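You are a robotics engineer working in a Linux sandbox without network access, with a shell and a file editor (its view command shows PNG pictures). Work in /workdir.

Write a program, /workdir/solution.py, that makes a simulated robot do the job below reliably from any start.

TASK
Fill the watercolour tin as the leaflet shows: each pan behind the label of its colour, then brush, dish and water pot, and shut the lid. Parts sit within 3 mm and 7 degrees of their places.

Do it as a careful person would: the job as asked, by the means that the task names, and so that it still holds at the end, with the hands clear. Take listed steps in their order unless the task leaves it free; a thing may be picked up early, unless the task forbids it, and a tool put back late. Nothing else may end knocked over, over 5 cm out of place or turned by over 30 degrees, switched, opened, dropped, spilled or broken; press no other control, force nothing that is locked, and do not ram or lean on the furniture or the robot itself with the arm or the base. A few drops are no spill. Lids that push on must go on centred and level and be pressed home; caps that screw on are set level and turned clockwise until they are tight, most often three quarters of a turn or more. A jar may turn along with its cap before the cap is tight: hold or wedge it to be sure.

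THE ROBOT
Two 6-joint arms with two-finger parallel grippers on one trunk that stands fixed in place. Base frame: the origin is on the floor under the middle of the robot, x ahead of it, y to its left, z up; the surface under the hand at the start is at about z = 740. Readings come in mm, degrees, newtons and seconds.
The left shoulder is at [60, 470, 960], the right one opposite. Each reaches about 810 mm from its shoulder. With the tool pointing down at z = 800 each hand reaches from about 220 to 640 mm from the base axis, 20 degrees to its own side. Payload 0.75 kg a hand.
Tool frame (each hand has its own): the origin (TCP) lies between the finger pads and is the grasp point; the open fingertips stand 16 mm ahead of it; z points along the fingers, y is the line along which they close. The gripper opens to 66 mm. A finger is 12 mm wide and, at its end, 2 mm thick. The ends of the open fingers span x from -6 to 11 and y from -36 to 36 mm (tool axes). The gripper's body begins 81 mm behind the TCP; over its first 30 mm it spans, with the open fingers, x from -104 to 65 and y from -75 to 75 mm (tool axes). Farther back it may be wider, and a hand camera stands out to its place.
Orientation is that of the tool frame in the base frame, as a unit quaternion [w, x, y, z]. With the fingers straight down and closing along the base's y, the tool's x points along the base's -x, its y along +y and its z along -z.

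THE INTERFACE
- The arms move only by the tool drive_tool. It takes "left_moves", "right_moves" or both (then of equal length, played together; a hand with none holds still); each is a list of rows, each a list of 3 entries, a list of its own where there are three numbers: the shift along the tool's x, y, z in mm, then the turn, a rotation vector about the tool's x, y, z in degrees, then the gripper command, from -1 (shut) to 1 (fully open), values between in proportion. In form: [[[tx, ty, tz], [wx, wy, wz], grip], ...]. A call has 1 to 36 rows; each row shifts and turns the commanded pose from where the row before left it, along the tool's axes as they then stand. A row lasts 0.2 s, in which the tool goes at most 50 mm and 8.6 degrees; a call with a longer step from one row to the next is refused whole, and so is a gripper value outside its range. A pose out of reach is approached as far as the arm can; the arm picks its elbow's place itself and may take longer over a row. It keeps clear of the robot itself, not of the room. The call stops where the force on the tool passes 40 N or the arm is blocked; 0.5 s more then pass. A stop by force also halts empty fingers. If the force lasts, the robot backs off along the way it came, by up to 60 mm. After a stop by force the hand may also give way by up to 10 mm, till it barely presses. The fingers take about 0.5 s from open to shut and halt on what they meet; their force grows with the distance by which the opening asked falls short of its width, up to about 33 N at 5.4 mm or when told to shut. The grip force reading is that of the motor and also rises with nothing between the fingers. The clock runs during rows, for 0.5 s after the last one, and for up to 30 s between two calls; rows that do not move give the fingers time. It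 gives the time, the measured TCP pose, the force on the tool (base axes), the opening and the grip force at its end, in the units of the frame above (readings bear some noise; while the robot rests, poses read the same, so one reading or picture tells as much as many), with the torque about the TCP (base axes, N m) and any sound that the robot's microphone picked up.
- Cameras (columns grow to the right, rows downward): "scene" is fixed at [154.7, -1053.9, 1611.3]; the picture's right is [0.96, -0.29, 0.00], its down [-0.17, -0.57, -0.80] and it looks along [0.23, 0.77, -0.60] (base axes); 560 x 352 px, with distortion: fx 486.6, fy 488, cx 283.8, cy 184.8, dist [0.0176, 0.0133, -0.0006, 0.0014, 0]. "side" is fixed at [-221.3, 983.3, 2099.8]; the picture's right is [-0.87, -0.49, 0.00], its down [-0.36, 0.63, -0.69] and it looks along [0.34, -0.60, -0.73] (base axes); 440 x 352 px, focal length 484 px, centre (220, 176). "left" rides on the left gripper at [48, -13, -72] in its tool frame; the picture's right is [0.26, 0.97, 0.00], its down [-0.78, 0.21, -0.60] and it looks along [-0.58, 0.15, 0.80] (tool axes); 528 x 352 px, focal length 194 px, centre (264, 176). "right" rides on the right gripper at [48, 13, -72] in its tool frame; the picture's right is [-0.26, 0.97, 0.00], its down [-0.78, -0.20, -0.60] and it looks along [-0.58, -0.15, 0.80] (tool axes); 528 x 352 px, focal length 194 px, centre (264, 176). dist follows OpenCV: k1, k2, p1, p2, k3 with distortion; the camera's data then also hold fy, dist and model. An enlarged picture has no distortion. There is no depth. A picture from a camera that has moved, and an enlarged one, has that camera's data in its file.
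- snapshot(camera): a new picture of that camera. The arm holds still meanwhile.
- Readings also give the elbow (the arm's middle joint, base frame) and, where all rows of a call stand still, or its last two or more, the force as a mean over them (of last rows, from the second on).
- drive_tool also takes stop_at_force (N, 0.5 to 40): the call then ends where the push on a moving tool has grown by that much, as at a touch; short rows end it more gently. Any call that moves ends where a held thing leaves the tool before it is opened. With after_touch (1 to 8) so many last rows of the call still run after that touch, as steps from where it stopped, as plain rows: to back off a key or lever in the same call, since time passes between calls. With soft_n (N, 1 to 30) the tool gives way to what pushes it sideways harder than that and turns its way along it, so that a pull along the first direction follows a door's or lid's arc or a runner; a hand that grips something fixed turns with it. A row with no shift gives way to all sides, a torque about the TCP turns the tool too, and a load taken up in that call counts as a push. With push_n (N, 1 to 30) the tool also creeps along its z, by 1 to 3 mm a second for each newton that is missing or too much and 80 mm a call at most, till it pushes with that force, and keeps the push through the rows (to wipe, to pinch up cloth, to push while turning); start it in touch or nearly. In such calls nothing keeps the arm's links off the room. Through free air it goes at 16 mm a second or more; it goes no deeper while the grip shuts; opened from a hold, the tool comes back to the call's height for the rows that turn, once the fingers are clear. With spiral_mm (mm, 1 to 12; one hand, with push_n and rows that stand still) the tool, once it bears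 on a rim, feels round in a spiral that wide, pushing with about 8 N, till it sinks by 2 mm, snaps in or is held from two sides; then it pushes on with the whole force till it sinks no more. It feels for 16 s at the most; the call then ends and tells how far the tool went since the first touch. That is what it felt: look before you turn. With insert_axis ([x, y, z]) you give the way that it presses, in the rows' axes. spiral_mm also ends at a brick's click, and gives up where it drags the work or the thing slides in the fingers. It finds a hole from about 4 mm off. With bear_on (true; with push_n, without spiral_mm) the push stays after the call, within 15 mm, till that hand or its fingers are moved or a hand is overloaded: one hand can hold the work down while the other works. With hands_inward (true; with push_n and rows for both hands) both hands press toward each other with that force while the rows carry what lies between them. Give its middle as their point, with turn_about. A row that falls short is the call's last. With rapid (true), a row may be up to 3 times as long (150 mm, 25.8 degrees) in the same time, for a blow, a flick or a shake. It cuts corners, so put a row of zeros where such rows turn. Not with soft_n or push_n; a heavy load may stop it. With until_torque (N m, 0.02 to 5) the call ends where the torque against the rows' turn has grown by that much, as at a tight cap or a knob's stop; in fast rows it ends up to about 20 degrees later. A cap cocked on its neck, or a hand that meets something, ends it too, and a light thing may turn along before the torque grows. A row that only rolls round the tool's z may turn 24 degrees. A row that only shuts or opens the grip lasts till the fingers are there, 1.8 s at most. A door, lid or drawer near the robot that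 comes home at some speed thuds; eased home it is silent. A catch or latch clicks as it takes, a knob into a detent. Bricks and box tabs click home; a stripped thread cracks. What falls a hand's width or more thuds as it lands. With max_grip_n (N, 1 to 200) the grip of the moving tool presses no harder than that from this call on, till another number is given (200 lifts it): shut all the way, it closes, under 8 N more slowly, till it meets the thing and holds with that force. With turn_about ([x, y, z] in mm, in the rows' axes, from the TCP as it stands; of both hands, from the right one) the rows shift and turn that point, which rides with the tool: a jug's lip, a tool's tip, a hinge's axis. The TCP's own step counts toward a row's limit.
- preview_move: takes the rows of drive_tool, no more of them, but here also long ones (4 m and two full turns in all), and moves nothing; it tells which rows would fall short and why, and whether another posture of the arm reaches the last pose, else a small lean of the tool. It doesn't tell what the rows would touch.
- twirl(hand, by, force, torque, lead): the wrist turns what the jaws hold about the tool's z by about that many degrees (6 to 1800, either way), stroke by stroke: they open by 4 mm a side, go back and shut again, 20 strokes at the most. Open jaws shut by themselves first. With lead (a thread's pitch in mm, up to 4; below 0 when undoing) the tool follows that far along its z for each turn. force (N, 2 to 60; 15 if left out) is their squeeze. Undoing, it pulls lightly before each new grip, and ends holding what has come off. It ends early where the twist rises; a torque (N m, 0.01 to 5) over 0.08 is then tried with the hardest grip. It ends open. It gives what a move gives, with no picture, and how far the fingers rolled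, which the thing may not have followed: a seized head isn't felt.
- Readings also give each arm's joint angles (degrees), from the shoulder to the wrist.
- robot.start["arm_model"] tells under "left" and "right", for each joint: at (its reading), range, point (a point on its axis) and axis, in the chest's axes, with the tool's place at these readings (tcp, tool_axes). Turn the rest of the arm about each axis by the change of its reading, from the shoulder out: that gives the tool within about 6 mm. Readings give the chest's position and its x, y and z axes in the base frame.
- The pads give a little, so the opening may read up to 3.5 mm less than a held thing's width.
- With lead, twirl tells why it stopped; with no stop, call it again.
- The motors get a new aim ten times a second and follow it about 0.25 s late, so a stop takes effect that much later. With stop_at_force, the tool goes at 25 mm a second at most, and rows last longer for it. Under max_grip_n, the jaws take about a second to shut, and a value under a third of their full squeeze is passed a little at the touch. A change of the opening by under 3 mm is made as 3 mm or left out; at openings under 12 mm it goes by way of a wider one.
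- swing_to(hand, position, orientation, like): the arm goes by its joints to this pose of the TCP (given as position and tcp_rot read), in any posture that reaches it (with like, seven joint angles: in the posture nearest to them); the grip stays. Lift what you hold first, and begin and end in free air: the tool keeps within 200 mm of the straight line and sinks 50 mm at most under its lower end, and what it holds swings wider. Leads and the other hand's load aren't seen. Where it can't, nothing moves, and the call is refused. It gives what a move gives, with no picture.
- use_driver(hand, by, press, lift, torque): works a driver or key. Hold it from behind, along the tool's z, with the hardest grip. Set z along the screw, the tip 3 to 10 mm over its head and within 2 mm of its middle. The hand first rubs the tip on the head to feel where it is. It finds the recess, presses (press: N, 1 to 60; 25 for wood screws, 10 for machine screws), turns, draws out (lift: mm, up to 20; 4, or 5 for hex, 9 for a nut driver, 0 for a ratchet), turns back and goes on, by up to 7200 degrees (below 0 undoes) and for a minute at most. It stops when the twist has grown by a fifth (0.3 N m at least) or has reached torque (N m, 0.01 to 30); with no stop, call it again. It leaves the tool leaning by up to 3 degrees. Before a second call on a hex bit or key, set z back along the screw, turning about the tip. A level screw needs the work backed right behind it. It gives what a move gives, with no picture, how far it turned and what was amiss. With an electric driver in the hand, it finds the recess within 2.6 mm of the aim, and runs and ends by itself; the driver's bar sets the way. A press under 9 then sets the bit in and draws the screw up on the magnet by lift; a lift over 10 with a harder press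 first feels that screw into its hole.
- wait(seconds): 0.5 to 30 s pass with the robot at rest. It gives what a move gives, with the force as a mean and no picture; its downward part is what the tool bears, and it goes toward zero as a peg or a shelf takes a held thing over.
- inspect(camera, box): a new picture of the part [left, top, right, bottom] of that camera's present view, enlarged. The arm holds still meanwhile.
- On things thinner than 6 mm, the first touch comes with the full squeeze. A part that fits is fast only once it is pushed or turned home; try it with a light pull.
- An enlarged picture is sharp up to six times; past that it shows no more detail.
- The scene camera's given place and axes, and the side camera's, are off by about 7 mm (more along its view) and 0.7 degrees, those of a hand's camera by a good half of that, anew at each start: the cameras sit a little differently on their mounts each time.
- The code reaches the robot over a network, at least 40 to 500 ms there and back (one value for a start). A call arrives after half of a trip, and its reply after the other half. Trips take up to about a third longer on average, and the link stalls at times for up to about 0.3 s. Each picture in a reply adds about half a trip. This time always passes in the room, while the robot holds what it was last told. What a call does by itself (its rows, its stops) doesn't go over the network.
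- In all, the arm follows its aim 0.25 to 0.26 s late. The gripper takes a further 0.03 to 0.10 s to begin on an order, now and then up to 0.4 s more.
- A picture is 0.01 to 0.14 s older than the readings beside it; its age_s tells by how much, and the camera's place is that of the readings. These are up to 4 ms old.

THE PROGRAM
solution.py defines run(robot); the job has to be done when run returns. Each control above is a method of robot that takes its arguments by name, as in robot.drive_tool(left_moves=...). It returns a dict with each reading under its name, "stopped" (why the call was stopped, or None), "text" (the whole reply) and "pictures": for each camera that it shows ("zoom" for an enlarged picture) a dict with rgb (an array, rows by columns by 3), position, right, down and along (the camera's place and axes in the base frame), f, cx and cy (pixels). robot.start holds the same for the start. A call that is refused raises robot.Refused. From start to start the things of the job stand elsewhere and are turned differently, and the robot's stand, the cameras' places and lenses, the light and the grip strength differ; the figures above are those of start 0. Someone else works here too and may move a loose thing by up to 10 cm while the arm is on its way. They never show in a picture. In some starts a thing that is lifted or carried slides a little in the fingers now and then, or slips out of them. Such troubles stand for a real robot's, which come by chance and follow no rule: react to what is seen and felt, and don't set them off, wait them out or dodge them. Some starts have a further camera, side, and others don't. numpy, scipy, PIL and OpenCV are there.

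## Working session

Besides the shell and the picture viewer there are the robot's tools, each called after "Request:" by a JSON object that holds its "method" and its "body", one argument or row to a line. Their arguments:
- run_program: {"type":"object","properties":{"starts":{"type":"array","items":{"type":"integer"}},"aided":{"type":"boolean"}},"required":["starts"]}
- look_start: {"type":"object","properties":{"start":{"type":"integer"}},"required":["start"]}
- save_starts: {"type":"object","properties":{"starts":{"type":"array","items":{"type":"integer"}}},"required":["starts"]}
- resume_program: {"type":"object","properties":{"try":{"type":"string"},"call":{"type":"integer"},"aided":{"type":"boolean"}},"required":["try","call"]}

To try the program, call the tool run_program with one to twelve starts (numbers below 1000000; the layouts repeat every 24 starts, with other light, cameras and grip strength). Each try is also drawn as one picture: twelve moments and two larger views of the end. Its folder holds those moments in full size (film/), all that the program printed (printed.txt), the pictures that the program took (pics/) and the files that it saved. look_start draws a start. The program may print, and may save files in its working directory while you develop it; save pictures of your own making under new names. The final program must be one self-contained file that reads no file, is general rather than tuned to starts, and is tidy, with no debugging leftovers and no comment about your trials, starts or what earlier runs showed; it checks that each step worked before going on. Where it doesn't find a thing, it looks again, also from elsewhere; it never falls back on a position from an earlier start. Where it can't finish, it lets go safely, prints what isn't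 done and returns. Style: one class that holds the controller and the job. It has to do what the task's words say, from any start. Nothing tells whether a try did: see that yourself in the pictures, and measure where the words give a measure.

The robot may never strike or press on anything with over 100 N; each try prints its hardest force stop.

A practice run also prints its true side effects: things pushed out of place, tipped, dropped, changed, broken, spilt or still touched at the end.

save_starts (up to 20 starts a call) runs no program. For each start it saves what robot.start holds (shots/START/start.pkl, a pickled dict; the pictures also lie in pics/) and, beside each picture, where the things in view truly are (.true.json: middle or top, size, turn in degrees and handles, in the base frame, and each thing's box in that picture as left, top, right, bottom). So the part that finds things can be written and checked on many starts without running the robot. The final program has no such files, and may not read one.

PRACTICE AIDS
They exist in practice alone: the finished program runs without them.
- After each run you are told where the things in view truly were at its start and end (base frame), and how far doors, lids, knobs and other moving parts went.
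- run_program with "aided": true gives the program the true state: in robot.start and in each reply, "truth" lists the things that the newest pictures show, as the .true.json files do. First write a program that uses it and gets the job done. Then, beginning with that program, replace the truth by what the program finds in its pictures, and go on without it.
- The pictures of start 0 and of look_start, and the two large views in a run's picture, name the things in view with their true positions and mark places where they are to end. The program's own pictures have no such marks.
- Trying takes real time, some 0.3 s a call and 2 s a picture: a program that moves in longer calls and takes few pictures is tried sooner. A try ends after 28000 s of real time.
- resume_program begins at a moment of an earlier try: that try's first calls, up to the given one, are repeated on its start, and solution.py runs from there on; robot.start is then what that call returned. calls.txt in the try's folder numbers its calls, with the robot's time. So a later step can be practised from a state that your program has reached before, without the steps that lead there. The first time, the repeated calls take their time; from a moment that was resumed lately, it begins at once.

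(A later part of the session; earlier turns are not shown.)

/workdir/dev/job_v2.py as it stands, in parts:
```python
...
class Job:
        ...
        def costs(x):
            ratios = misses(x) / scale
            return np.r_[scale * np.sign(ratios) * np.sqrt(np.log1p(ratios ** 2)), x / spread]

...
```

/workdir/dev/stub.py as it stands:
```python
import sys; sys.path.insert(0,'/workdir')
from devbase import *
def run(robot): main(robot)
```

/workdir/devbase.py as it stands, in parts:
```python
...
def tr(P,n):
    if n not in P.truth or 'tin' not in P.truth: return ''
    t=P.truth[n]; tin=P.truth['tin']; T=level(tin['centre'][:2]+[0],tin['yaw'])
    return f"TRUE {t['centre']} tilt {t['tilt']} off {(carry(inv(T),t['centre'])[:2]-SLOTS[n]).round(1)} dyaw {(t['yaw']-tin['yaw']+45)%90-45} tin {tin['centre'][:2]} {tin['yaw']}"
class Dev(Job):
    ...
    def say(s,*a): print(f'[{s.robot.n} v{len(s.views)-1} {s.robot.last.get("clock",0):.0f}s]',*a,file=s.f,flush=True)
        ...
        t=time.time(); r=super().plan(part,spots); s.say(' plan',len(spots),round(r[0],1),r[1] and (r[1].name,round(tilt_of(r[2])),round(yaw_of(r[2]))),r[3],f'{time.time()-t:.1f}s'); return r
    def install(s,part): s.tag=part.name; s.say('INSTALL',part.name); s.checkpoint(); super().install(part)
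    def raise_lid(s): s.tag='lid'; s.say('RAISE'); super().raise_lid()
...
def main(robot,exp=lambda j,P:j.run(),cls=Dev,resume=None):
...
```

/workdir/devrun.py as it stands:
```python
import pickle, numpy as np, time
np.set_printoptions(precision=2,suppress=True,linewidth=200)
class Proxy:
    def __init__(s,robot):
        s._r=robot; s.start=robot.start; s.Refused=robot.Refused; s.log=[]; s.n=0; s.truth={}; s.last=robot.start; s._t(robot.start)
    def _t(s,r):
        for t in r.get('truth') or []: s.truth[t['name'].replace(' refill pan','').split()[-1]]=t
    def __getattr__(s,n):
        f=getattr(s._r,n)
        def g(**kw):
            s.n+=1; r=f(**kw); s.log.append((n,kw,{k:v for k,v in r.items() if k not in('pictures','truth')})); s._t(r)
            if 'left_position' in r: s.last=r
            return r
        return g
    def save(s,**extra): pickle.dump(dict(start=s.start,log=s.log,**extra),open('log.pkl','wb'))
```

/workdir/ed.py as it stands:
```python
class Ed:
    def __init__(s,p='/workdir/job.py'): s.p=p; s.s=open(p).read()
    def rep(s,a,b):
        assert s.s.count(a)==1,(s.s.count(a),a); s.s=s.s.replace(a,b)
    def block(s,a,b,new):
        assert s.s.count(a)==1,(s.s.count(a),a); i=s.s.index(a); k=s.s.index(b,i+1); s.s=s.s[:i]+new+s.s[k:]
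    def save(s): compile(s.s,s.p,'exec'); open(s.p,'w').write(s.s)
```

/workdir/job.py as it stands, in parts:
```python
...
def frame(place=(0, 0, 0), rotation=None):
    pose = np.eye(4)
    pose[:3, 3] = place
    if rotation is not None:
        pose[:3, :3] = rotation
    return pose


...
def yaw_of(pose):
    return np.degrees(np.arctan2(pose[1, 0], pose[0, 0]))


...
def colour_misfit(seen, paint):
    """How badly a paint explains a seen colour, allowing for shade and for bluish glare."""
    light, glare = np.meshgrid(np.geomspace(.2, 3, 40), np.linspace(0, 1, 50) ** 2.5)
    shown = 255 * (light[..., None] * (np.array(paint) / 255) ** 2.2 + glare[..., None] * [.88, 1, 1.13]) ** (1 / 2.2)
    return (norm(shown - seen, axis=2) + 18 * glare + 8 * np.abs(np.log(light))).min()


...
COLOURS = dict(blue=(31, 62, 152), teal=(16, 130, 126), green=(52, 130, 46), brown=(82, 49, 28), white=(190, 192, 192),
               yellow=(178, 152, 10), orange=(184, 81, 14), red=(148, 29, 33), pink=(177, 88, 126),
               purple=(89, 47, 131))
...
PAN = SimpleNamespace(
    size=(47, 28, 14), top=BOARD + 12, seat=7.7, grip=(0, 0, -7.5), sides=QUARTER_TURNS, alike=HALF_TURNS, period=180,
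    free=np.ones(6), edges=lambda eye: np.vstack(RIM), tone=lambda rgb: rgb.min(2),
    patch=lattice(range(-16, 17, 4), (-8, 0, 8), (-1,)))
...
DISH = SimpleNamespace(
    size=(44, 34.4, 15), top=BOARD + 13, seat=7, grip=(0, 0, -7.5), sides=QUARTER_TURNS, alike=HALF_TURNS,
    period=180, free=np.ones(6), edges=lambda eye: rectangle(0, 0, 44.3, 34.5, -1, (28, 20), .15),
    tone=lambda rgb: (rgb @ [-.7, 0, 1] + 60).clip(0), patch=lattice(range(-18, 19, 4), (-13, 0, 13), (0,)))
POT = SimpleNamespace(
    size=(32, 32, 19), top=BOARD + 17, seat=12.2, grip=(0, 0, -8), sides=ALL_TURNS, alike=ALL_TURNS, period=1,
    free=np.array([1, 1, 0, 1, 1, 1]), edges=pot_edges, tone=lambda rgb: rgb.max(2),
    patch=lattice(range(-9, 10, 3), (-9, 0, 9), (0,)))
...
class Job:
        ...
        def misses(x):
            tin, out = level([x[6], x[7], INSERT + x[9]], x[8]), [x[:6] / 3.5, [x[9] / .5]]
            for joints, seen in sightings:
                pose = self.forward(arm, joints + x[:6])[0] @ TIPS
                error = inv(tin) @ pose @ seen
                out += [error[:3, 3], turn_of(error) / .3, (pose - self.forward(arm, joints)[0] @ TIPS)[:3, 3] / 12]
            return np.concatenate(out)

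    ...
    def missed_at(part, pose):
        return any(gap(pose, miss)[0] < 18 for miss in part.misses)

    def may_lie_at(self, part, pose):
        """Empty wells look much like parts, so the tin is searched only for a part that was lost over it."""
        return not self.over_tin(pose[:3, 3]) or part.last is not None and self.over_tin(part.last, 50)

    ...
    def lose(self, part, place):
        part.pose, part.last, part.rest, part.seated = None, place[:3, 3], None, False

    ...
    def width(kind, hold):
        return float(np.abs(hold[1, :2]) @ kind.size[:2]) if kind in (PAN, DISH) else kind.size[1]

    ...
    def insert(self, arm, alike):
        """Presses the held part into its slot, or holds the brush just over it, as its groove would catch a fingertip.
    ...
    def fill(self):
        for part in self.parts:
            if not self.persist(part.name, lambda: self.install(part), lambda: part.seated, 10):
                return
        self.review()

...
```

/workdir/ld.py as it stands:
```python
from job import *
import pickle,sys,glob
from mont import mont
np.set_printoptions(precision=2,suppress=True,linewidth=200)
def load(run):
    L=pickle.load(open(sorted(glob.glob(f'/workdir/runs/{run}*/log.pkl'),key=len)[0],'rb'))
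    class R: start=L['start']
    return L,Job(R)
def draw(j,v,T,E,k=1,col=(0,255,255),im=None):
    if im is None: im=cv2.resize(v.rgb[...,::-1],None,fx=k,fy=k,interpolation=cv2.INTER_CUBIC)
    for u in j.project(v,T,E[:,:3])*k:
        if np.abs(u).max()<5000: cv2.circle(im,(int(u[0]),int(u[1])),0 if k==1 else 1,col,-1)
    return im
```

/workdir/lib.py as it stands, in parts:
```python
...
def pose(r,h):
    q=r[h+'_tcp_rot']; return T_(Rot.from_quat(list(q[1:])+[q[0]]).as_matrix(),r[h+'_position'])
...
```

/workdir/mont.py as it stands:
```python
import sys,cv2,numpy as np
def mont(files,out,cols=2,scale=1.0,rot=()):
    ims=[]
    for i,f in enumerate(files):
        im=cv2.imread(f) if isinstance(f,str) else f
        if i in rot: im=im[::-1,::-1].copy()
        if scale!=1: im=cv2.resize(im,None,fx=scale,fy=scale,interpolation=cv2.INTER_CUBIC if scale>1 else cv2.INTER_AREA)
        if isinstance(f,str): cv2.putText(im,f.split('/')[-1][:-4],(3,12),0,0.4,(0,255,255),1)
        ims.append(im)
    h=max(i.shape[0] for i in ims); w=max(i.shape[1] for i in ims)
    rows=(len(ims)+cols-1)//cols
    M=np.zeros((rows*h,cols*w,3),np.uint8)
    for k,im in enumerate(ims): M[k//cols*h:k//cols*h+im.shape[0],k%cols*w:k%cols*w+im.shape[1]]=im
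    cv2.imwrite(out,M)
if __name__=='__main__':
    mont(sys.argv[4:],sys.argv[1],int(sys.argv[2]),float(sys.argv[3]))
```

View /workdir/pics/m.png

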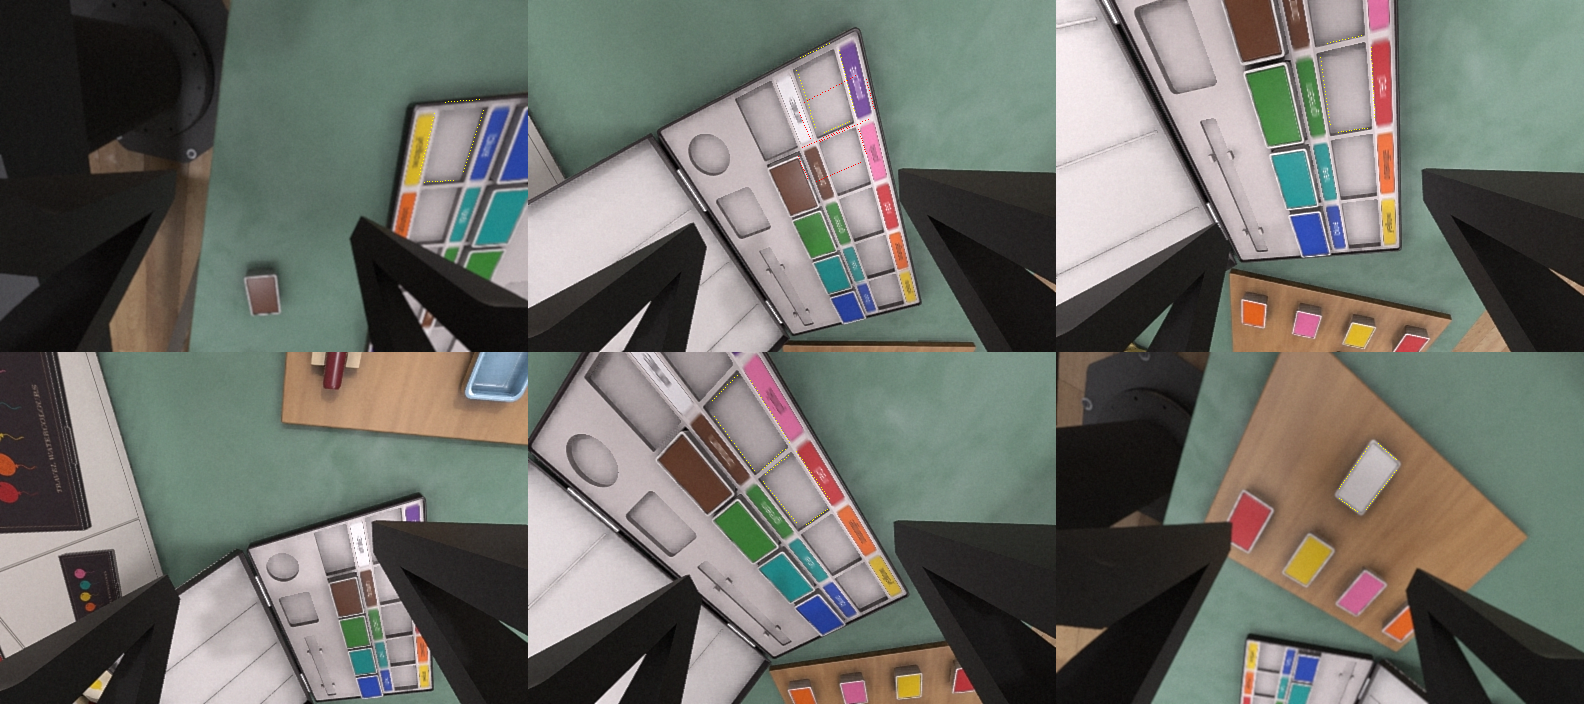

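```bash
cd /workdir; python - <<'E'
from ed import Ed
e=Ed()
e.rep("""PARTS = ([(name, PAN, paint) for name, paint in COLOURS.items()]
         + [('brush',""","""# The white pan is the last of the pans, as an empty well looks much like it.
PARTS = ([(name, PAN, paint) for name, paint in COLOURS.items() if name != 'white']
         + [('white', PAN, COLOURS['white']), ('brush',""")
e.rep("""(100, 42, 48)), ('dish', DISH, (76, 105, 125)), ('pot', POT, (62, 66, 70))])""","""(100, 42, 48)), ('dish', DISH, (76, 105, 125)),
            ('pot', POT, (62, 66, 70))])""")
e.rep("""            costs[i, k] = (thing.trust * colour_misfit(thing.colour, part.paint) + thing.doubt
                           + 12 * self.missed_at(part, thing.pose) + 99 * (thing.kind is not part.kind))
""","""            possible = thing.kind is part.kind and self.may_lie_at(part, thing.pose)
            costs[i, k] = (thing.trust * colour_misfit(thing.colour, part.paint) + thing.doubt
                           + 12 * self.missed_at(part, thing.pose) + 99 * (not possible))
""")
e.rep("""            part.misses.append(part.pose)
            self.lose(part, part.pose)
""","""            part.misses.append(part.pose)
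            self.lose(part, part.pose if part.last is None else frame(part.last))
""")
e.rep("kind, .6, .8, (0, guess, [.1, .3","kind, .5, .8, (0, guess, [.1, .3")
e.save()
E
cat >> devbase.py <<'E'
class Dropper(Dev):
    """practice only: lets a carried part go at a random moment"""
    rate=.3; only=None; seed=0
    def __init__(s,robot):
        super().__init__(robot); s.rng=np.random.default_rng(int(abs(robot.start['left_position'][0])*10+abs(robot.start['right_position'][1])*100+np.sum(robot.start['pictures']['scene']['rgb'][0]))+s.seed); s.when=None; s.dropped={}
    def fetch(s,part):
        n=s.dropped.get(part.name,0)
        s.when=None if n or s.rng.random()>(s.only or {}).get(part.name,s.rate) else int(s.rng.choice([0,1,2],p=[.25,.6,.15]))
        super().fetch(part)
    def move(s,arm,*g,**k):
        s.armed=False
        if arm.part and s.when is not None:
            s.armed=s.when==0; s.when=s.when-1 if s.when else None
        super().move(arm,*g,**k)
    armed=False
    def drive(s,arm,commands,rest=0):
        if not(s.armed and arm.part): return super().drive(arm,commands,rest)
        s.armed=False; s.dropped[arm.part.name]=1; k=int(s.rng.integers(1,len(commands)-1)); w=s.width(arm.part.kind,arm.hold)
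        f=s.robot.drive_tool
        def g(**kw):
            rows=kw[arm.name+'_moves']
            for r in rows[k:k+2]: r[2]=(w+5)/33-1
            kw[arm.name+'_moves']=rows+[[[0,0,0],[0,0,0],-1.]]*3
            del s.robot.drive_tool
            return f(**kw)
        s.robot.drive_tool=g
        s.say('DROP',arm.part.name,k,len(commands),(inv(s.tin)@commands[k])[:3,3].round())
        super().drive(arm,commands,rest)
    def find(s,part):
        super().find(part); s.say('FOUND',part.name,part.pose[:3,3].round(),round(yaw_of(part.pose)),tr(s.robot,part.name))
E
cat > solution.py <<'E'
import sys; sys.path.insert(0,'/workdir')
from devbase import *
Dropper.rate=.25
def run(robot): main(robot,cls=Dropper)
E
awk 'length>120' job.py
```

```text
(no output)
```

Request:
{"method": "run_program", "body": {
  "starts": [96,97,98,99,100,101],
  "aided": true
}}

```text
start 96: the program ran to its end; ended at 4084 s after 1254 calls; force stops 1, the hardest at 40 N; side effects: none; picture: runs/043_start96/film.png
truly, at the start (base frame, mm): watercolour tin middle [475.0, 2.0, 747.0], turned -72.0 degrees; teal refill pan middle [318.0, 314.0, 756.0], turned -94.0 degrees; red refill pan middle [312.0, 230.0, 756.0], turned -94.0 degrees; white refill pan middle [380.0, 310.0, 756.0], turned -94.0 degrees; yellow refill pan middle [374.0, 226.0, 756.0], turned -94.0 degrees; brown refill pan middle [441.0, 306.0, 756.0], turned -94.0 degrees; pink refill pan middle [436.0, 222.0, 756.0], turned -94.0 degrees; blue refill pan middle [521.0, 307.0, 756.0], turned -160.0 degrees; orange refill pan middle [498.0, 218.0, 756.0], turned -94.0 degrees; green refill pan middle [334.0, -222.0, 756.0], turned -96.0 degrees; purple refill pan middle [320.0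, -294.0, 756.0], turned -7.0 degrees; travel brush middle [515.0, -279.0, 760.0], turned -5.0 degrees; small blue dish middle [421.0, -232.0, 756.0], turned -96.0 degrees; little water pot middle [413.0, -299.0, 758.0], turned 73.0 degrees; pan board middle [408.0, 266.0, 744.0], turned -94.0 degrees; watercolour tin lid middle [614.0, 47.0, 802.0], turned to 135.0 degrees (shut 0.0, open 135.0)
truly, at the end (base frame, mm): watercolour tin middle [437.0, -14.0, 747.0], turned -78.0 degrees; teal refill pan middle [342.0, 190.0, 756.0], turned -98.0 degrees; red refill pan middle [311.0, 231.0, 756.0], turned -94.0 degrees; white refill pan middle [379.0, 310.0, 756.0], turned -94.0 degrees; yellow refill pan middle [374.0, 226.0, 756.0], turned -93.0 degrees; brown refill pan middle [441.0, 306.0, 756.0], turned -93.0 degrees; pink refill pan middle [436.0, 223.0, 756.0], turned -94.0 degrees; blue refill pan middle [391.0, 55.0, 757.0], turned 71.0 degrees; orange refill pan middle [498.0, 219.0, 756.0], turned -94.0 degrees; green refill pan middle [334.0, -222.0, 756.0], turned -96.0 degrees; purple refill pan middle [320.0, -294.0, 756.0], turned -7.0 degrees; travel brush middle [515.0, -279.0, 760.0], turned -5.0 degrees; small blue dish middle [421.0, -232.0, 756.0], turned -96.0 degrees; little water pot middle [413.0, -299.0, 758.0], turned 73.0 degrees; folded yellow t-shirt middle [431.0, 561.0, 792.0], turned -90.0 degrees; folded yellow t-shirt middle [437.0, 555.0, 771.0], turned -89.0 degrees
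truly, parts that move: watercolour tin lid turns from 0 (shut) to 135 (open) degrees: 135 at the start, 130.1 to 135 on the way, 130.1 at the end
teal: it is not properly in the fingers
teal: it is not properly in the fingers
teal: the left arm was stopped: stopped in row 5 (left hand): the force on the tool passed its limit at 40 N (the readings are from after the stop); the commanded pose is now the measured one
teal: the pan that was taken for it has another colour
teal: the pan that was taken for it has another colour
teal: it is not to be seen
teal: it is not where it was
Not done: the lid is not shut. Not in place: teal, green, brown, yellow, orange, red, pink, purple, white, brush, dish, pot.
real 3549s cpu 1274s

start 97: the program ran to its end; ended at 4229 s after 1365 calls; force stops 0; side effects: none; picture: runs/043_start97/film.png
truly, at the start (base frame, mm): watercolour tin middle [413.0, -17.0, 747.0], turned -86.0 degrees; teal refill pan middle [290.0, 318.0, 756.0], turned -88.0 degrees; red refill pan middle [282.0, 216.0, 756.0], turned -62.0 degrees; white refill pan middle [352.0, 320.0, 756.0], turned -88.0 degrees; yellow refill pan middle [355.0, 236.0, 756.0], turned -88.0 degrees; brown refill pan middle [414.0, 322.0, 756.0], turned -88.0 degrees; pink refill pan middle [417.0, 238.0, 756.0], turned -88.0 degrees; blue refill pan middle [476.0, 324.0, 756.0], turned -88.0 degrees; orange refill pan middle [479.0, 240.0, 756.0], turned -88.0 degrees; green refill pan middle [305.0, -217.0, 756.0], turned -92.0 degrees; purple refill pan middle [304.0, -314.0, 756.0], turned 69.0 degrees; travel brush middle [490.0, -260.0, 760.0], turned -1.0 degrees; small blue dish middle [393.0, -220.0, 756.0], turned -92.0 degrees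; little water pot middle [397.0, -318.0, 758.0], turned 117.0 degrees; brush board middle [397.0, -262.0, 749.0], turned -92.0 degrees; pan board middle [385.0, 279.0, 744.0], turned -88.0 degrees
truly, at the end (base frame, mm): watercolour tin middle [413.0, -17.0, 747.0], turned -86.0 degrees; teal refill pan middle [290.0, 318.0, 756.0], turned -88.0 degrees; red refill pan middle [282.0, 216.0, 756.0], turned -62.0 degrees; white refill pan middle [352.0, 320.0, 756.0], turned -88.0 degrees; yellow refill pan middle [355.0, 236.0, 756.0], turned -88.0 degrees; brown refill pan middle [414.0, 322.0, 756.0], turned -88.0 degrees; pink refill pan middle [417.0, 238.0, 756.0], turned -88.0 degrees; blue refill pan middle [450.0, 222.0, 756.0], turned -81.0 degrees; orange refill pan middle [480.0, 240.0, 756.0], turned -89.0 degrees; green refill pan middle [305.0, -217.0, 756.0], turned -92.0 degrees; purple refill pan middle [304.0, -314.0, 756.0], turned 69.0 degrees; travel brush middle [490.0, -260.0, 760.0], turned -1.0 degrees; small blue dish middle [391.0, -220.0, 756.0], turned -92.0 degrees; little water pot middle [397.0, -318.0, 758.0], turned 117.0 degrees; folded yellow t-shirt middle [381.0, 561.0, 792.0], turned -90.0 degrees; folded yellow t-shirt middle [387.0, 555.0, 771.0], turned -89.0 degrees
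truly, parts that move: watercolour tin lid turns from 0 (shut) to 135 (open) degrees: 135 at the start, 135 to 135 on the way, 135 at the end
blue: it is not properly in the fingers
blue: the pan that was taken for it has another colour
blue: it is not where it was
blue: it is not to be seen
blue: the pan that was taken for it has another colour
blue: it is not where it was
blue: it is not to be seen
blue: the fingers did not get down beside it
Not done: the lid is not shut. Not in place: blue, teal, green, brown, yellow, orange, red, pink, purple, white, brush, dish, pot.
real 4437s cpu 1905s

start 98: the program ran to its end; ended at 5105 s after 1687 calls; force stops 0; side effects: none; picture: runs/043_start98/film.png
truly, at the start (base frame, mm): watercolour tin middle [435.0, 37.0, 747.0], turned -86.0 degrees; teal refill pan middle [351.0, 364.0, 756.0], turned -89.0 degrees; red refill pan middle [352.0, 280.0, 756.0], turned -89.0 degrees; white refill pan middle [413.0, 365.0, 756.0], turned -89.0 degrees; yellow refill pan middle [414.0, 281.0, 756.0], turned -89.0 degrees; brown refill pan middle [475.0, 366.0, 756.0], turned -89.0 degrees; pink refill pan middle [476.0, 282.0, 756.0], turned -89.0 degrees; blue refill pan middle [537.0, 367.0, 756.0], turned -89.0 degrees; orange refill pan middle [538.0, 283.0, 756.0], turned -89.0 degrees; green refill pan middle [308.0, -180.0, 756.0], turned 43.0 degrees; purple refill pan middle [328.0, -274.0, 756.0], turned -70.0 degrees; travel brush middle [497.0, -202.0, 760.0], turned 11.0 degrees; small blue dish middle [409.0, -167.0, 756.0], turned -86.0 degrees; little water pot middle [409.0, -265.0, 758.0], turned -80.0 degrees; brush board middle [407.0, -223.0, 749.0], turned -80.0 degrees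; pan board middle [444.0, 323.0, 744.0], turned -89.0 degrees
truly, at the end (base frame, mm): watercolour tin middle [513.0, 68.0, 747.0], turned -82.0 degrees; teal refill pan middle [505.0, 118.0, 751.0], turned -82.0 degrees; red refill pan middle [468.0, 61.0, 751.0], turned 99.0 degrees; white refill pan middle [382.0, 77.0, 747.0], turned -52.0 degrees; yellow refill pan middle [453.0, 162.0, 751.0], turned -82.0 degrees; brown refill pan middle [519.0, 17.0, 751.0], turned -82.0 degrees; pink refill pan middle [475.0, 11.0, 751.0], turned -81.0 degrees; blue refill pan middle [497.0, 169.0, 751.0], turned -81.0 degrees; orange refill pan middle [460.0, 111.0, 751.0], turned -82.0 degrees; green refill pan middle [512.0, 67.0, 751.0], turned 98.0 degrees; purple refill pan middle [481.0, -40.0, 751.0], turned -82.0 degrees; travel brush middle [497.0, -202.0, 760.0], turned 11.0 degrees; small blue dish middle [409.0, -167.0, 756.0], turned -86.0 degrees; little water pot middle [409.0, -265.0, 758.0], turned -80.0 degrees; folded yellow t-shirt middle [431.0, 611.0, 792.0], turned -90.0 degrees; folded yellow t-shirt middle [437.0, 605.0, 771.0], turned -89.0 degrees
truly, parts that move: watercolour tin lid turns from 0 (shut) to 135 (open) degrees: 135 at the start, 134.1 to 135 on the way, 134.3 at the end
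blue: it is not properly in the fingers
red: it is not properly in the fingers
white: it is not properly in the fingers
white: it is not where it was
white: it is not where it was
Not done: the lid is not shut. Not in place: white, brush, dish, pot.
real 4252s cpu 1501s

start 99: the program ran to its end; ended at 1235 s after 742 calls; force stops 0; side effects: none; picture: runs/043_start99/film.png
truly, at the start (base frame, mm): watercolour tin middle [425.0, -3.0, 747.0], turned -100.0 degrees; teal refill pan middle [393.0, 298.0, 756.0], turned -87.0 degrees; red refill pan middle [398.0, 214.0, 756.0], turned -87.0 degrees; white refill pan middle [446.0, 299.0, 756.0], turned 98.0 degrees; yellow refill pan middle [460.0, 218.0, 756.0], turned -87.0 degrees; brown refill pan middle [517.0, 305.0, 756.0], turned -87.0 degrees; pink refill pan middle [522.0, 221.0, 756.0], turned -87.0 degrees; blue refill pan middle [579.0, 309.0, 756.0], turned -87.0 degrees; orange refill pan middle [580.0, 242.0, 756.0], turned 10.0 degrees; green refill pan middle [373.0, -216.0, 756.0], turned -93.0 degrees; purple refill pan middle [369.0, -300.0, 756.0], turned -93.0 degrees; travel brush middle [557.0, -262.0, 760.0], turned -2.0 degrees; small blue dish middle [471.0, -208.0, 756.0], turned 155.0 degrees; little water pot middle [457.0, -304.0, 758.0], turned -93.0 degrees; brush board middle [464.0, -263.0, 749.0], turned -93.0 degrees; pan board middle [488.0, 261.0, 744.0], turned -87.0 degrees
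truly, at the end (base frame, mm): watercolour tin middle [427.0, -4.0, 747.0], turned -100.0 degrees; teal refill pan middle [435.0, 46.0, 751.0], turned -100.0 degrees; red refill pan middle [382.0, 5.0, 751.0], turned 79.0 degrees; white refill pan middle [408.0, -103.0, 751.0], turned 80.0 degrees; yellow refill pan middle [400.0, 104.0, 751.0], turned -100.0 degrees; brown refill pan middle [416.0, -54.0, 751.0], turned -101.0 degrees; pink refill pan middle [372.0, -45.0, 751.0], turned -100.0 degrees; blue refill pan middle [444.0, 96.0, 751.0], turned -100.0 degrees; orange refill pan middle [391.0, 54.0, 751.0], turned 80.0 degrees; green refill pan middle [426.0, -3.0, 751.0], turned -100.0 degrees; purple refill pan middle [363.0, -95.0, 751.0], turned -101.0 degrees; travel brush middle [489.0, 47.0, 753.0], turned -10.0 degrees; small blue dish middle [470.0, -55.0, 751.0], turned 80.0 degrees; little water pot middle [461.0, -110.0, 753.0], turned -133.0 degrees; folded yellow t-shirt middle [431.0, 561.0, 792.0], turned -90.0 degrees; folded yellow t-shirt middle [437.0, 555.0, 771.0], turned -89.0 degrees
truly, parts that move: watercolour tin lid turns from 0 (shut) to 135 (open) degrees: 135 at the start, -0 to 135 on the way, -0 at the end
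brown: it is not properly in the fingers
red: it is not properly in the fingers
pink: it is not properly in the fingers
pink: it is not where it was
white: it is not properly in the fingers
brush: it is not properly in the fingers
Done.
real 897s cpu 188s

start 100: the program ran to its end; ended at 6810 s after 1846 calls; force stops 0; side effects: none; picture: runs/043_start100/film.png
truly, at the start (base frame, mm): watercolour tin middle [435.0, -159.0, 747.0], turned -88.0 degrees; teal refill pan middle [317.0, 168.0, 756.0], turned -55.0 degrees; red refill pan middle [312.0, 84.0, 756.0], turned -103.0 degrees; white refill pan middle [392.0, 152.0, 756.0], turned -103.0 degrees; yellow refill pan middle [373.0, 70.0, 756.0], turned -103.0 degrees; brown refill pan middle [452.0, 137.0, 756.0], turned -103.0 degrees; pink refill pan middle [433.0, 56.0, 756.0], turned -103.0 degrees; blue refill pan middle [527.0, 131.0, 756.0], turned -53.0 degrees; orange refill pan middle [493.0, 42.0, 756.0], turned -103.0 degrees; green refill pan middle [391.0, -366.0, 756.0], turned -93.0 degrees; purple refill pan middle [386.0, -449.0, 756.0], turned -93.0 degrees; travel brush middle [574.0, -412.0, 760.0], turned -2.0 degrees; small blue dish middle [479.0, -370.0, 756.0], turned -93.0 degrees; little water pot middle [461.0, -438.0, 758.0], turned -100.0 degrees; pan board middle [412.0, 104.0, 744.0], turned -103.0 degrees; brush board middle [481.0, -412.0, 749.0], turned -93.0 degrees
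truly, at the end (base frame, mm): watercolour tin middle [436.0, -158.0, 747.0], turned -88.0 degrees; teal refill pan middle [372.0, -109.0, 758.0], turned -100.0 degrees; red refill pan middle [312.0, 84.0, 756.0], turned -103.0 degrees; white refill pan middle [392.0, 152.0, 756.0], turned -103.0 degrees; yellow refill pan middle [373.0, 70.0, 756.0], turned -103.0 degrees; brown refill pan middle [452.0, 137.0, 756.0], turned -103.0 degrees; pink refill pan middle [433.0, 56.0, 756.0], turned -103.0 degrees; blue refill pan middle [431.0, -56.0, 751.0], turned -88.0 degrees; orange refill pan middle [493.0, 42.0, 756.0], turned -103.0 degrees; green refill pan middle [392.0, -365.0, 756.0], turned -93.0 degrees; purple refill pan middle [388.0, -449.0, 756.0], turned -93.0 degrees; travel brush middle [576.0, -412.0, 760.0], turned -2.0 degrees; small blue dish middle [471.0, -369.0, 756.0], turned -95.0 degrees; little water pot middle [462.0, -438.0, 758.0], turned -100.0 degrees; folded yellow t-shirt middle [431.0, 411.0, 792.0], turned -90.0 degrees; folded yellow t-shirt middle [437.0, 405.0, 771.0], turned -89.0 degrees
truly, parts that move: watercolour tin lid turns from 0 (shut) to 135 (open) degrees: 135 at the start, 135 to 135 on the way, 135 at the end
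teal: it is not properly in the fingers
teal: it is not where it was
teal: it is not to be seen
teal: it is not to be seen
teal: it is not properly in the fingers
teal: it is not where it was
teal: the fingers did not get down beside it
teal: the fingers did not get down beside it
Not done: the lid is not shut. Not in place: teal, green, brown, yellow, orange, red, pink, purple, white, brush, dish, pot.
real 6099s cpu 2928s

start 101: the program ran to its end; ended at 8429 s after 2678 calls; force stops 0; side effects: none; picture: runs/043_start101/film.png
truly, at the start (base frame, mm): watercolour tin middle [496.0, -10.0, 747.0], turned -85.0 degrees; teal refill pan middle [314.0, 281.0, 756.0], turned -77.0 degrees; red refill pan middle [334.0, 199.0, 756.0], turned -77.0 degrees; white refill pan middle [365.0, 312.0, 756.0], turned 3.0 degrees; yellow refill pan middle [394.0, 214.0, 756.0], turned -77.0 degrees; brown refill pan middle [435.0, 310.0, 756.0], turned -77.0 degrees; pink refill pan middle [454.0, 228.0, 756.0], turned -77.0 degrees; blue refill pan middle [495.0, 324.0, 756.0], turned -77.0 degrees; orange refill pan middle [515.0, 243.0, 756.0], turned -77.0 degrees; green refill pan middle [354.0, -222.0, 756.0], turned -176.0 degrees; purple refill pan middle [371.0, -321.0, 756.0], turned -90.0 degrees; travel brush middle [557.0, -273.0, 760.0], turned 1.0 degrees; small blue dish middle [458.0, -237.0, 756.0], turned -90.0 degrees; little water pot middle [459.0, -321.0, 758.0], turned -90.0 degrees; brush board middle [464.0, -279.0, 749.0], turned -90.0 degrees; pan board middle [415.0, 262.0, 744.0], turned -77.0 degrees
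truly, at the end (base frame, mm): watercolour tin middle [497.0, -11.0, 747.0], turned -85.0 degrees; teal refill pan middle [491.0, 39.0, 751.0], turned -85.0 degrees; red refill pan middle [450.0, -15.0, 751.0], turned -85.0 degrees; white refill pan middle [505.0, -112.0, 751.0], turned -85.0 degrees; yellow refill pan middle [442.0, 86.0, 751.0], turned -85.0 degrees; brown refill pan middle [500.0, -61.0, 751.0], turned -85.0 degrees; pink refill pan middle [455.0, -65.0, 751.0], turned -85.0 degrees; blue refill pan middle [487.0, 90.0, 751.0], turned -85.0 degrees; orange refill pan middle [446.0, 35.0, 751.0], turned -85.0 degrees; green refill pan middle [496.0, -12.0, 751.0], turned -85.0 degrees; purple refill pan middle [460.0, -116.0, 751.0], turned -85.0 degrees; travel brush middle [455.0, 44.0, 764.0], turned 6.0 degrees; small blue dish middle [457.0, -237.0, 756.0], turned -90.0 degrees; little water pot middle [458.0, -321.0, 758.0], turned -90.0 degrees; folded yellow t-shirt middle [431.0, 561.0, 792.0], turned -90.0 degrees; teal letter peg middle [457.0, -617.0, 762.0], turned -90.0 degrees
truly, parts that move: watercolour tin lid turns from 0 (shut) to 135 (open) degrees: 135 at the start, 135 to 135 on the way, 135 at the end
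blue: it is not properly in the fingers
brush: it is not properly in the fingers
brush: it is not to be seen
brush: it is not to be seen
brush: it is not where it was
brush: it is not where it was
Not done: the lid is not shut. Not in place: brush, dish, pot.
real 5538s cpu 1833s
```

```bash
cd /workdir; ls runs | tail -8; python -c "import job; print([p[0] for p in job.PARTS])"; for s in 96 97 98 99 100 101; do echo == $s; grep -E "DROP|FOUND|TROUBLE" runs/043_start$s/trace.txt | cut -c1-150 | head -9; done
```

```text
042_start82
042_start89
043_start100
043_start101
043_start96
043_start97
043_start98
043_start99
['blue', 'teal', 'green', 'brown', 'yellow', 'orange', 'red', 'pink', 'purple', 'white', 'brush', 'dish', 'pot']
== 96
[80 v28 151s] DROP teal 5 14 [-175.  -56.   59.]
[81 v28 156s] TROUBLE it is not properly in the fingers 0.0
[98 v32 181s] TROUBLE it is not properly in the fingers 0.0
[103 v32 193s] TROUBLE the left arm was stopped: stopped in row 5 (left hand): the force on the tool passed its limit at 40 N (the readings are from a
[126 v41 260s] FOUND teal [375. 305. 761.] 87 TRUE [342.0, 190.0, 756.0] tilt 180 off [-168.4  -48.7] dyaw -20.0 tin [437.0, -14.0] -78.0
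[129 v42 272s] TROUBLE the pan that was taken for it has another colour 39.6
[150 v50 334s] FOUND teal [377. 306. 764.] 87 TRUE [342.0, 190.0, 756.0] tilt 180 off [-168.4  -48.7] dyaw -20.0 tin [437.0, -14.0] -78.0
[153 v51 347s] TROUBLE the pan that was taken for it has another colour 39.6
[185 v63 454s] FOUND teal [377. 306. 764.] 87 TRUE [342.0, 190.0, 756.0] tilt 180 off [-168.4  -48.7] dyaw -20.0 tin [437.0, -14.0] -78.0
== 97
[50 v20 100s] DROP blue 5 12 [-184.   11.   61.]
[51 v20 104s] TROUBLE it is not properly in the fingers 0.0
[84 v34 192s] FOUND blue [357. 320. 761.] 90 TRUE [450.0, 222.0, 756.0] tilt 180 off [-134.    55.4] dyaw 5.0 tin [413.0, -17.0] -86.0
[86 v35 198s] TROUBLE the pan that was taken for it has another colour 39.8
[108 v45 252s] FOUND blue [390.  90. 761.] 93 TRUE [450.0, 222.0, 756.0] tilt 180 off [-134.    55.4] dyaw 5.0 tin [413.0, -17.0] -86.0
[110 v46 258s] TROUBLE it is not where it was 34.8
[171 v70 462s] TROUBLE it is not to be seen 66.0
[206 v84 574s] FOUND blue [357. 320. 761.] 90 TRUE [450.0, 222.0, 756.0] tilt 180 off [-134.    55.4] dyaw 5.0 tin [413.0, -17.0] -86.0
[208 v85 581s] TROUBLE the pan that was taken for it has another colour 39.8
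== 98
[52 v22 112s] DROP blue 2 4 [-92.   5.  49.]
[54 v22 118s] TROUBLE it is not properly in the fingers 0.0
[67 v27 141s] FOUND blue [491. 163. 761.] 84 TRUE [492.0, 166.0, 756.0] tilt 14 off [ 2.  -4.4] dyaw -15.0 tin [512.0, 68.0] -82.0
[288 v89 470s] DROP red 2 5 [-221. -117.   65.]
[289 v89 472s] TROUBLE it is not properly in the fingers 0.0
[294 v90 479s] FOUND red [350. 276. 761.] 90 TRUE [351.0, 279.0, 756.0] tilt 0 off [-231.5  -84.3] dyaw -7.0 tin [513.0, 68.0] -82.0
[392 v117 638s] DROP white 10 14 [ 41. -68.  63.]
[393 v117 643s] TROUBLE it is not properly in the fingers 0.0
[417 v125 719s] FOUND white [380.  64. 761.] 129 TRUE [382.0, 77.0, 747.0] tilt 180 off [-128.9 -126.7] dyaw 30.0 tin [513.0, 68.0] -82.0
== 99
[139 v43 213s] DROP brown 3 5 [-317.   37.   75.]
[140 v43 216s] TROUBLE it is not properly in the fingers 0.0
[145 v44 221s] FOUND brown [525. 305. 761.] 93 TRUE [517.0, 306.0, 756.0] tilt 0 off [-371.6   32.2] dyaw 14.0 tin [426.0, -3.0] -101.0
[269 v79 386s] DROP red 1 3 [  5. -48.  70.]
[271 v79 391s] TROUBLE it is not properly in the fingers 0.0
[319 v94 463s] DROP pink 1 3 [ 52. -48.  74.]
[321 v94 468s] TROUBLE it is not properly in the fingers 0.0
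[333 v98 490s] TROUBLE it is not where it was 34.9
[439 v125 613s] DROP white 3 16 [-211.  -49.   57.]
== 100
[52 v22 124s] DROP blue 3 5 [-124. -120.   27.]
[120 v40 255s] DROP teal 6 8 [-66. -34.  58.]
[121 v40 259s] TROUBLE it is not properly in the fingers 0.0
[142 v49 314s] FOUND teal [ 398. -110.  761.] 90 TRUE [372.0, -109.0, 758.0] tilt 169 off [ -0.3 -60.5] dyaw -12.0 tin [436.0, -158.0] -88.0
[144 v50 322s] TROUBLE it is not where it was 34.5
[202 v74 535s] TROUBLE it is not to be seen 65.5
[260 v98 756s] TROUBLE it is not to be seen 65.5
[320 v122 981s] TROUBLE it is not to be seen 65.5
[378 v146 1202s] TROUBLE it is not to be seen 65.5
== 101
[47 v19 119s] DROP blue 2 5 [-325.   36.   74.]
[48 v19 121s] TROUBLE it is not properly in the fingers 0.0
[53 v20 129s] FOUND blue [500. 327. 761.] 102 TRUE [494.0, 324.0, 756.0] tilt 0 off [-231.1   28.9] dyaw 8.0 tin [496.0, -10.0] -85.0
[118 v39 252s] FOUND green [ 360. -219.  761.] 6 TRUE [354.0, -222.0, 756.0] tilt 0 off [ 197.7 -159. ] dyaw -1.0 tin [497.0, -11.0] -85.0
[468 v138 881s] DROP brush 6 8 [-73. -34.  58.]
[469 v138 885s] TROUBLE it is not properly in the fingers 0.0
[533 v162 1102s] TROUBLE it is not to be seen 65.9
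[597 v186 1322s] TROUBLE it is not to be seen 65.9
[661 v210 1545s] TROUBLE it is not to be seen 65.9
```

```bash
cd /workdir; cat > v4.py <<'E'
from ld import *
ims=[]
for run,idx in (('043_start101',(139,140,141)),('043_start100',(41,42,50)),('043_start98',(125,126)),('043_start97',(22,))):
    L,j=load(run)
    for i in idx:
        v=L['views'][i]; im=v.rgb[...,::-1].copy(); cv2.putText(im,f'{run[-3:]} {i} {v.tag}',(4,14),0,.5,(0,255,255)); ims.append(im)
mont(ims,'pics/m.png',3,1)
E
python v4.py; du -sh runs; df -h /workdir | tail -1
```

```text
13G	runs
/dev/vda        252G   14G   68G  17% /
```

View /workdir/pics/m.png

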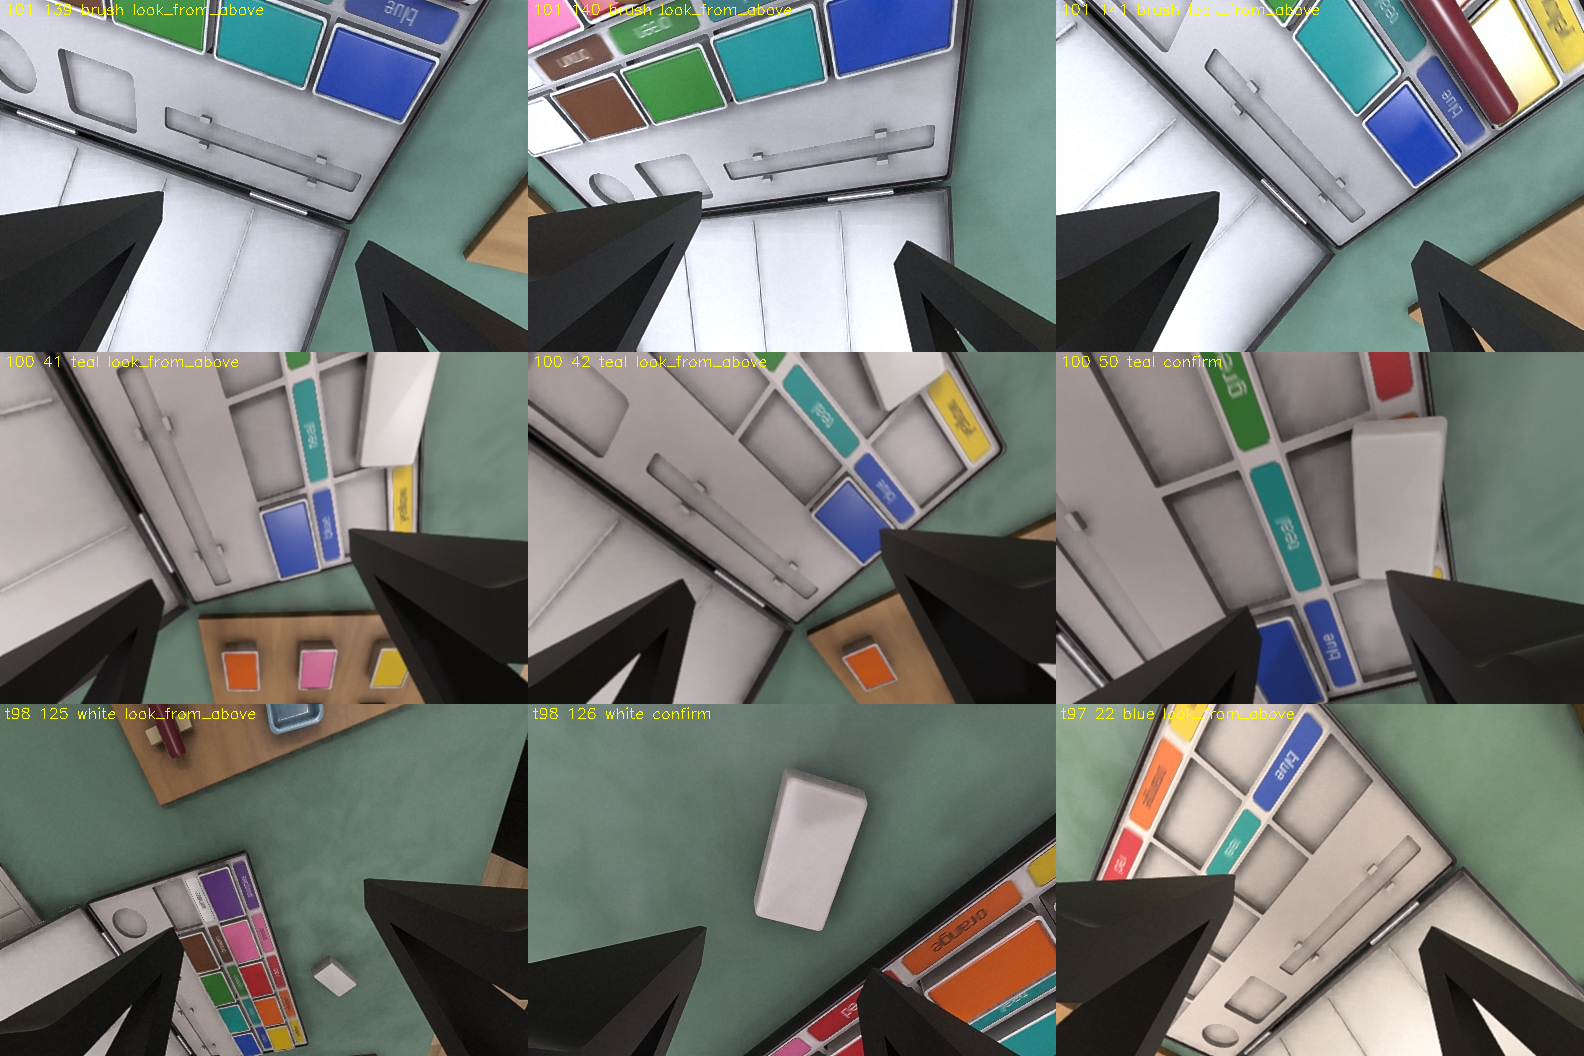

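```bash
cd /workdir; python - <<'E'
from ed import Ed
e=Ed()
e.rep("lambda: part.seated, 10):","lambda: part.seated, 14 - part.tries):")
e.save()
e=Ed('/workdir/devbase.py')
e.rep("""    def install(s,part): s.tag=part.name;""","""    limit=2200
    def scan_at(s,*a):
        if s.robot.last.get('clock',0)>s.limit: raise SystemError('too long')
        return super().scan_at(*a)
    def install(s,part): s.tag=part.name;""")
e.save()
E
cp job.py dev/job_v7.py; cp dev/stub.py solution.py; rm -rf runs/0[0-2]*/pics runs/03[0-7]*/pics runs/043*/pics; du -sh runs
```

```text
9.9G	runs
```

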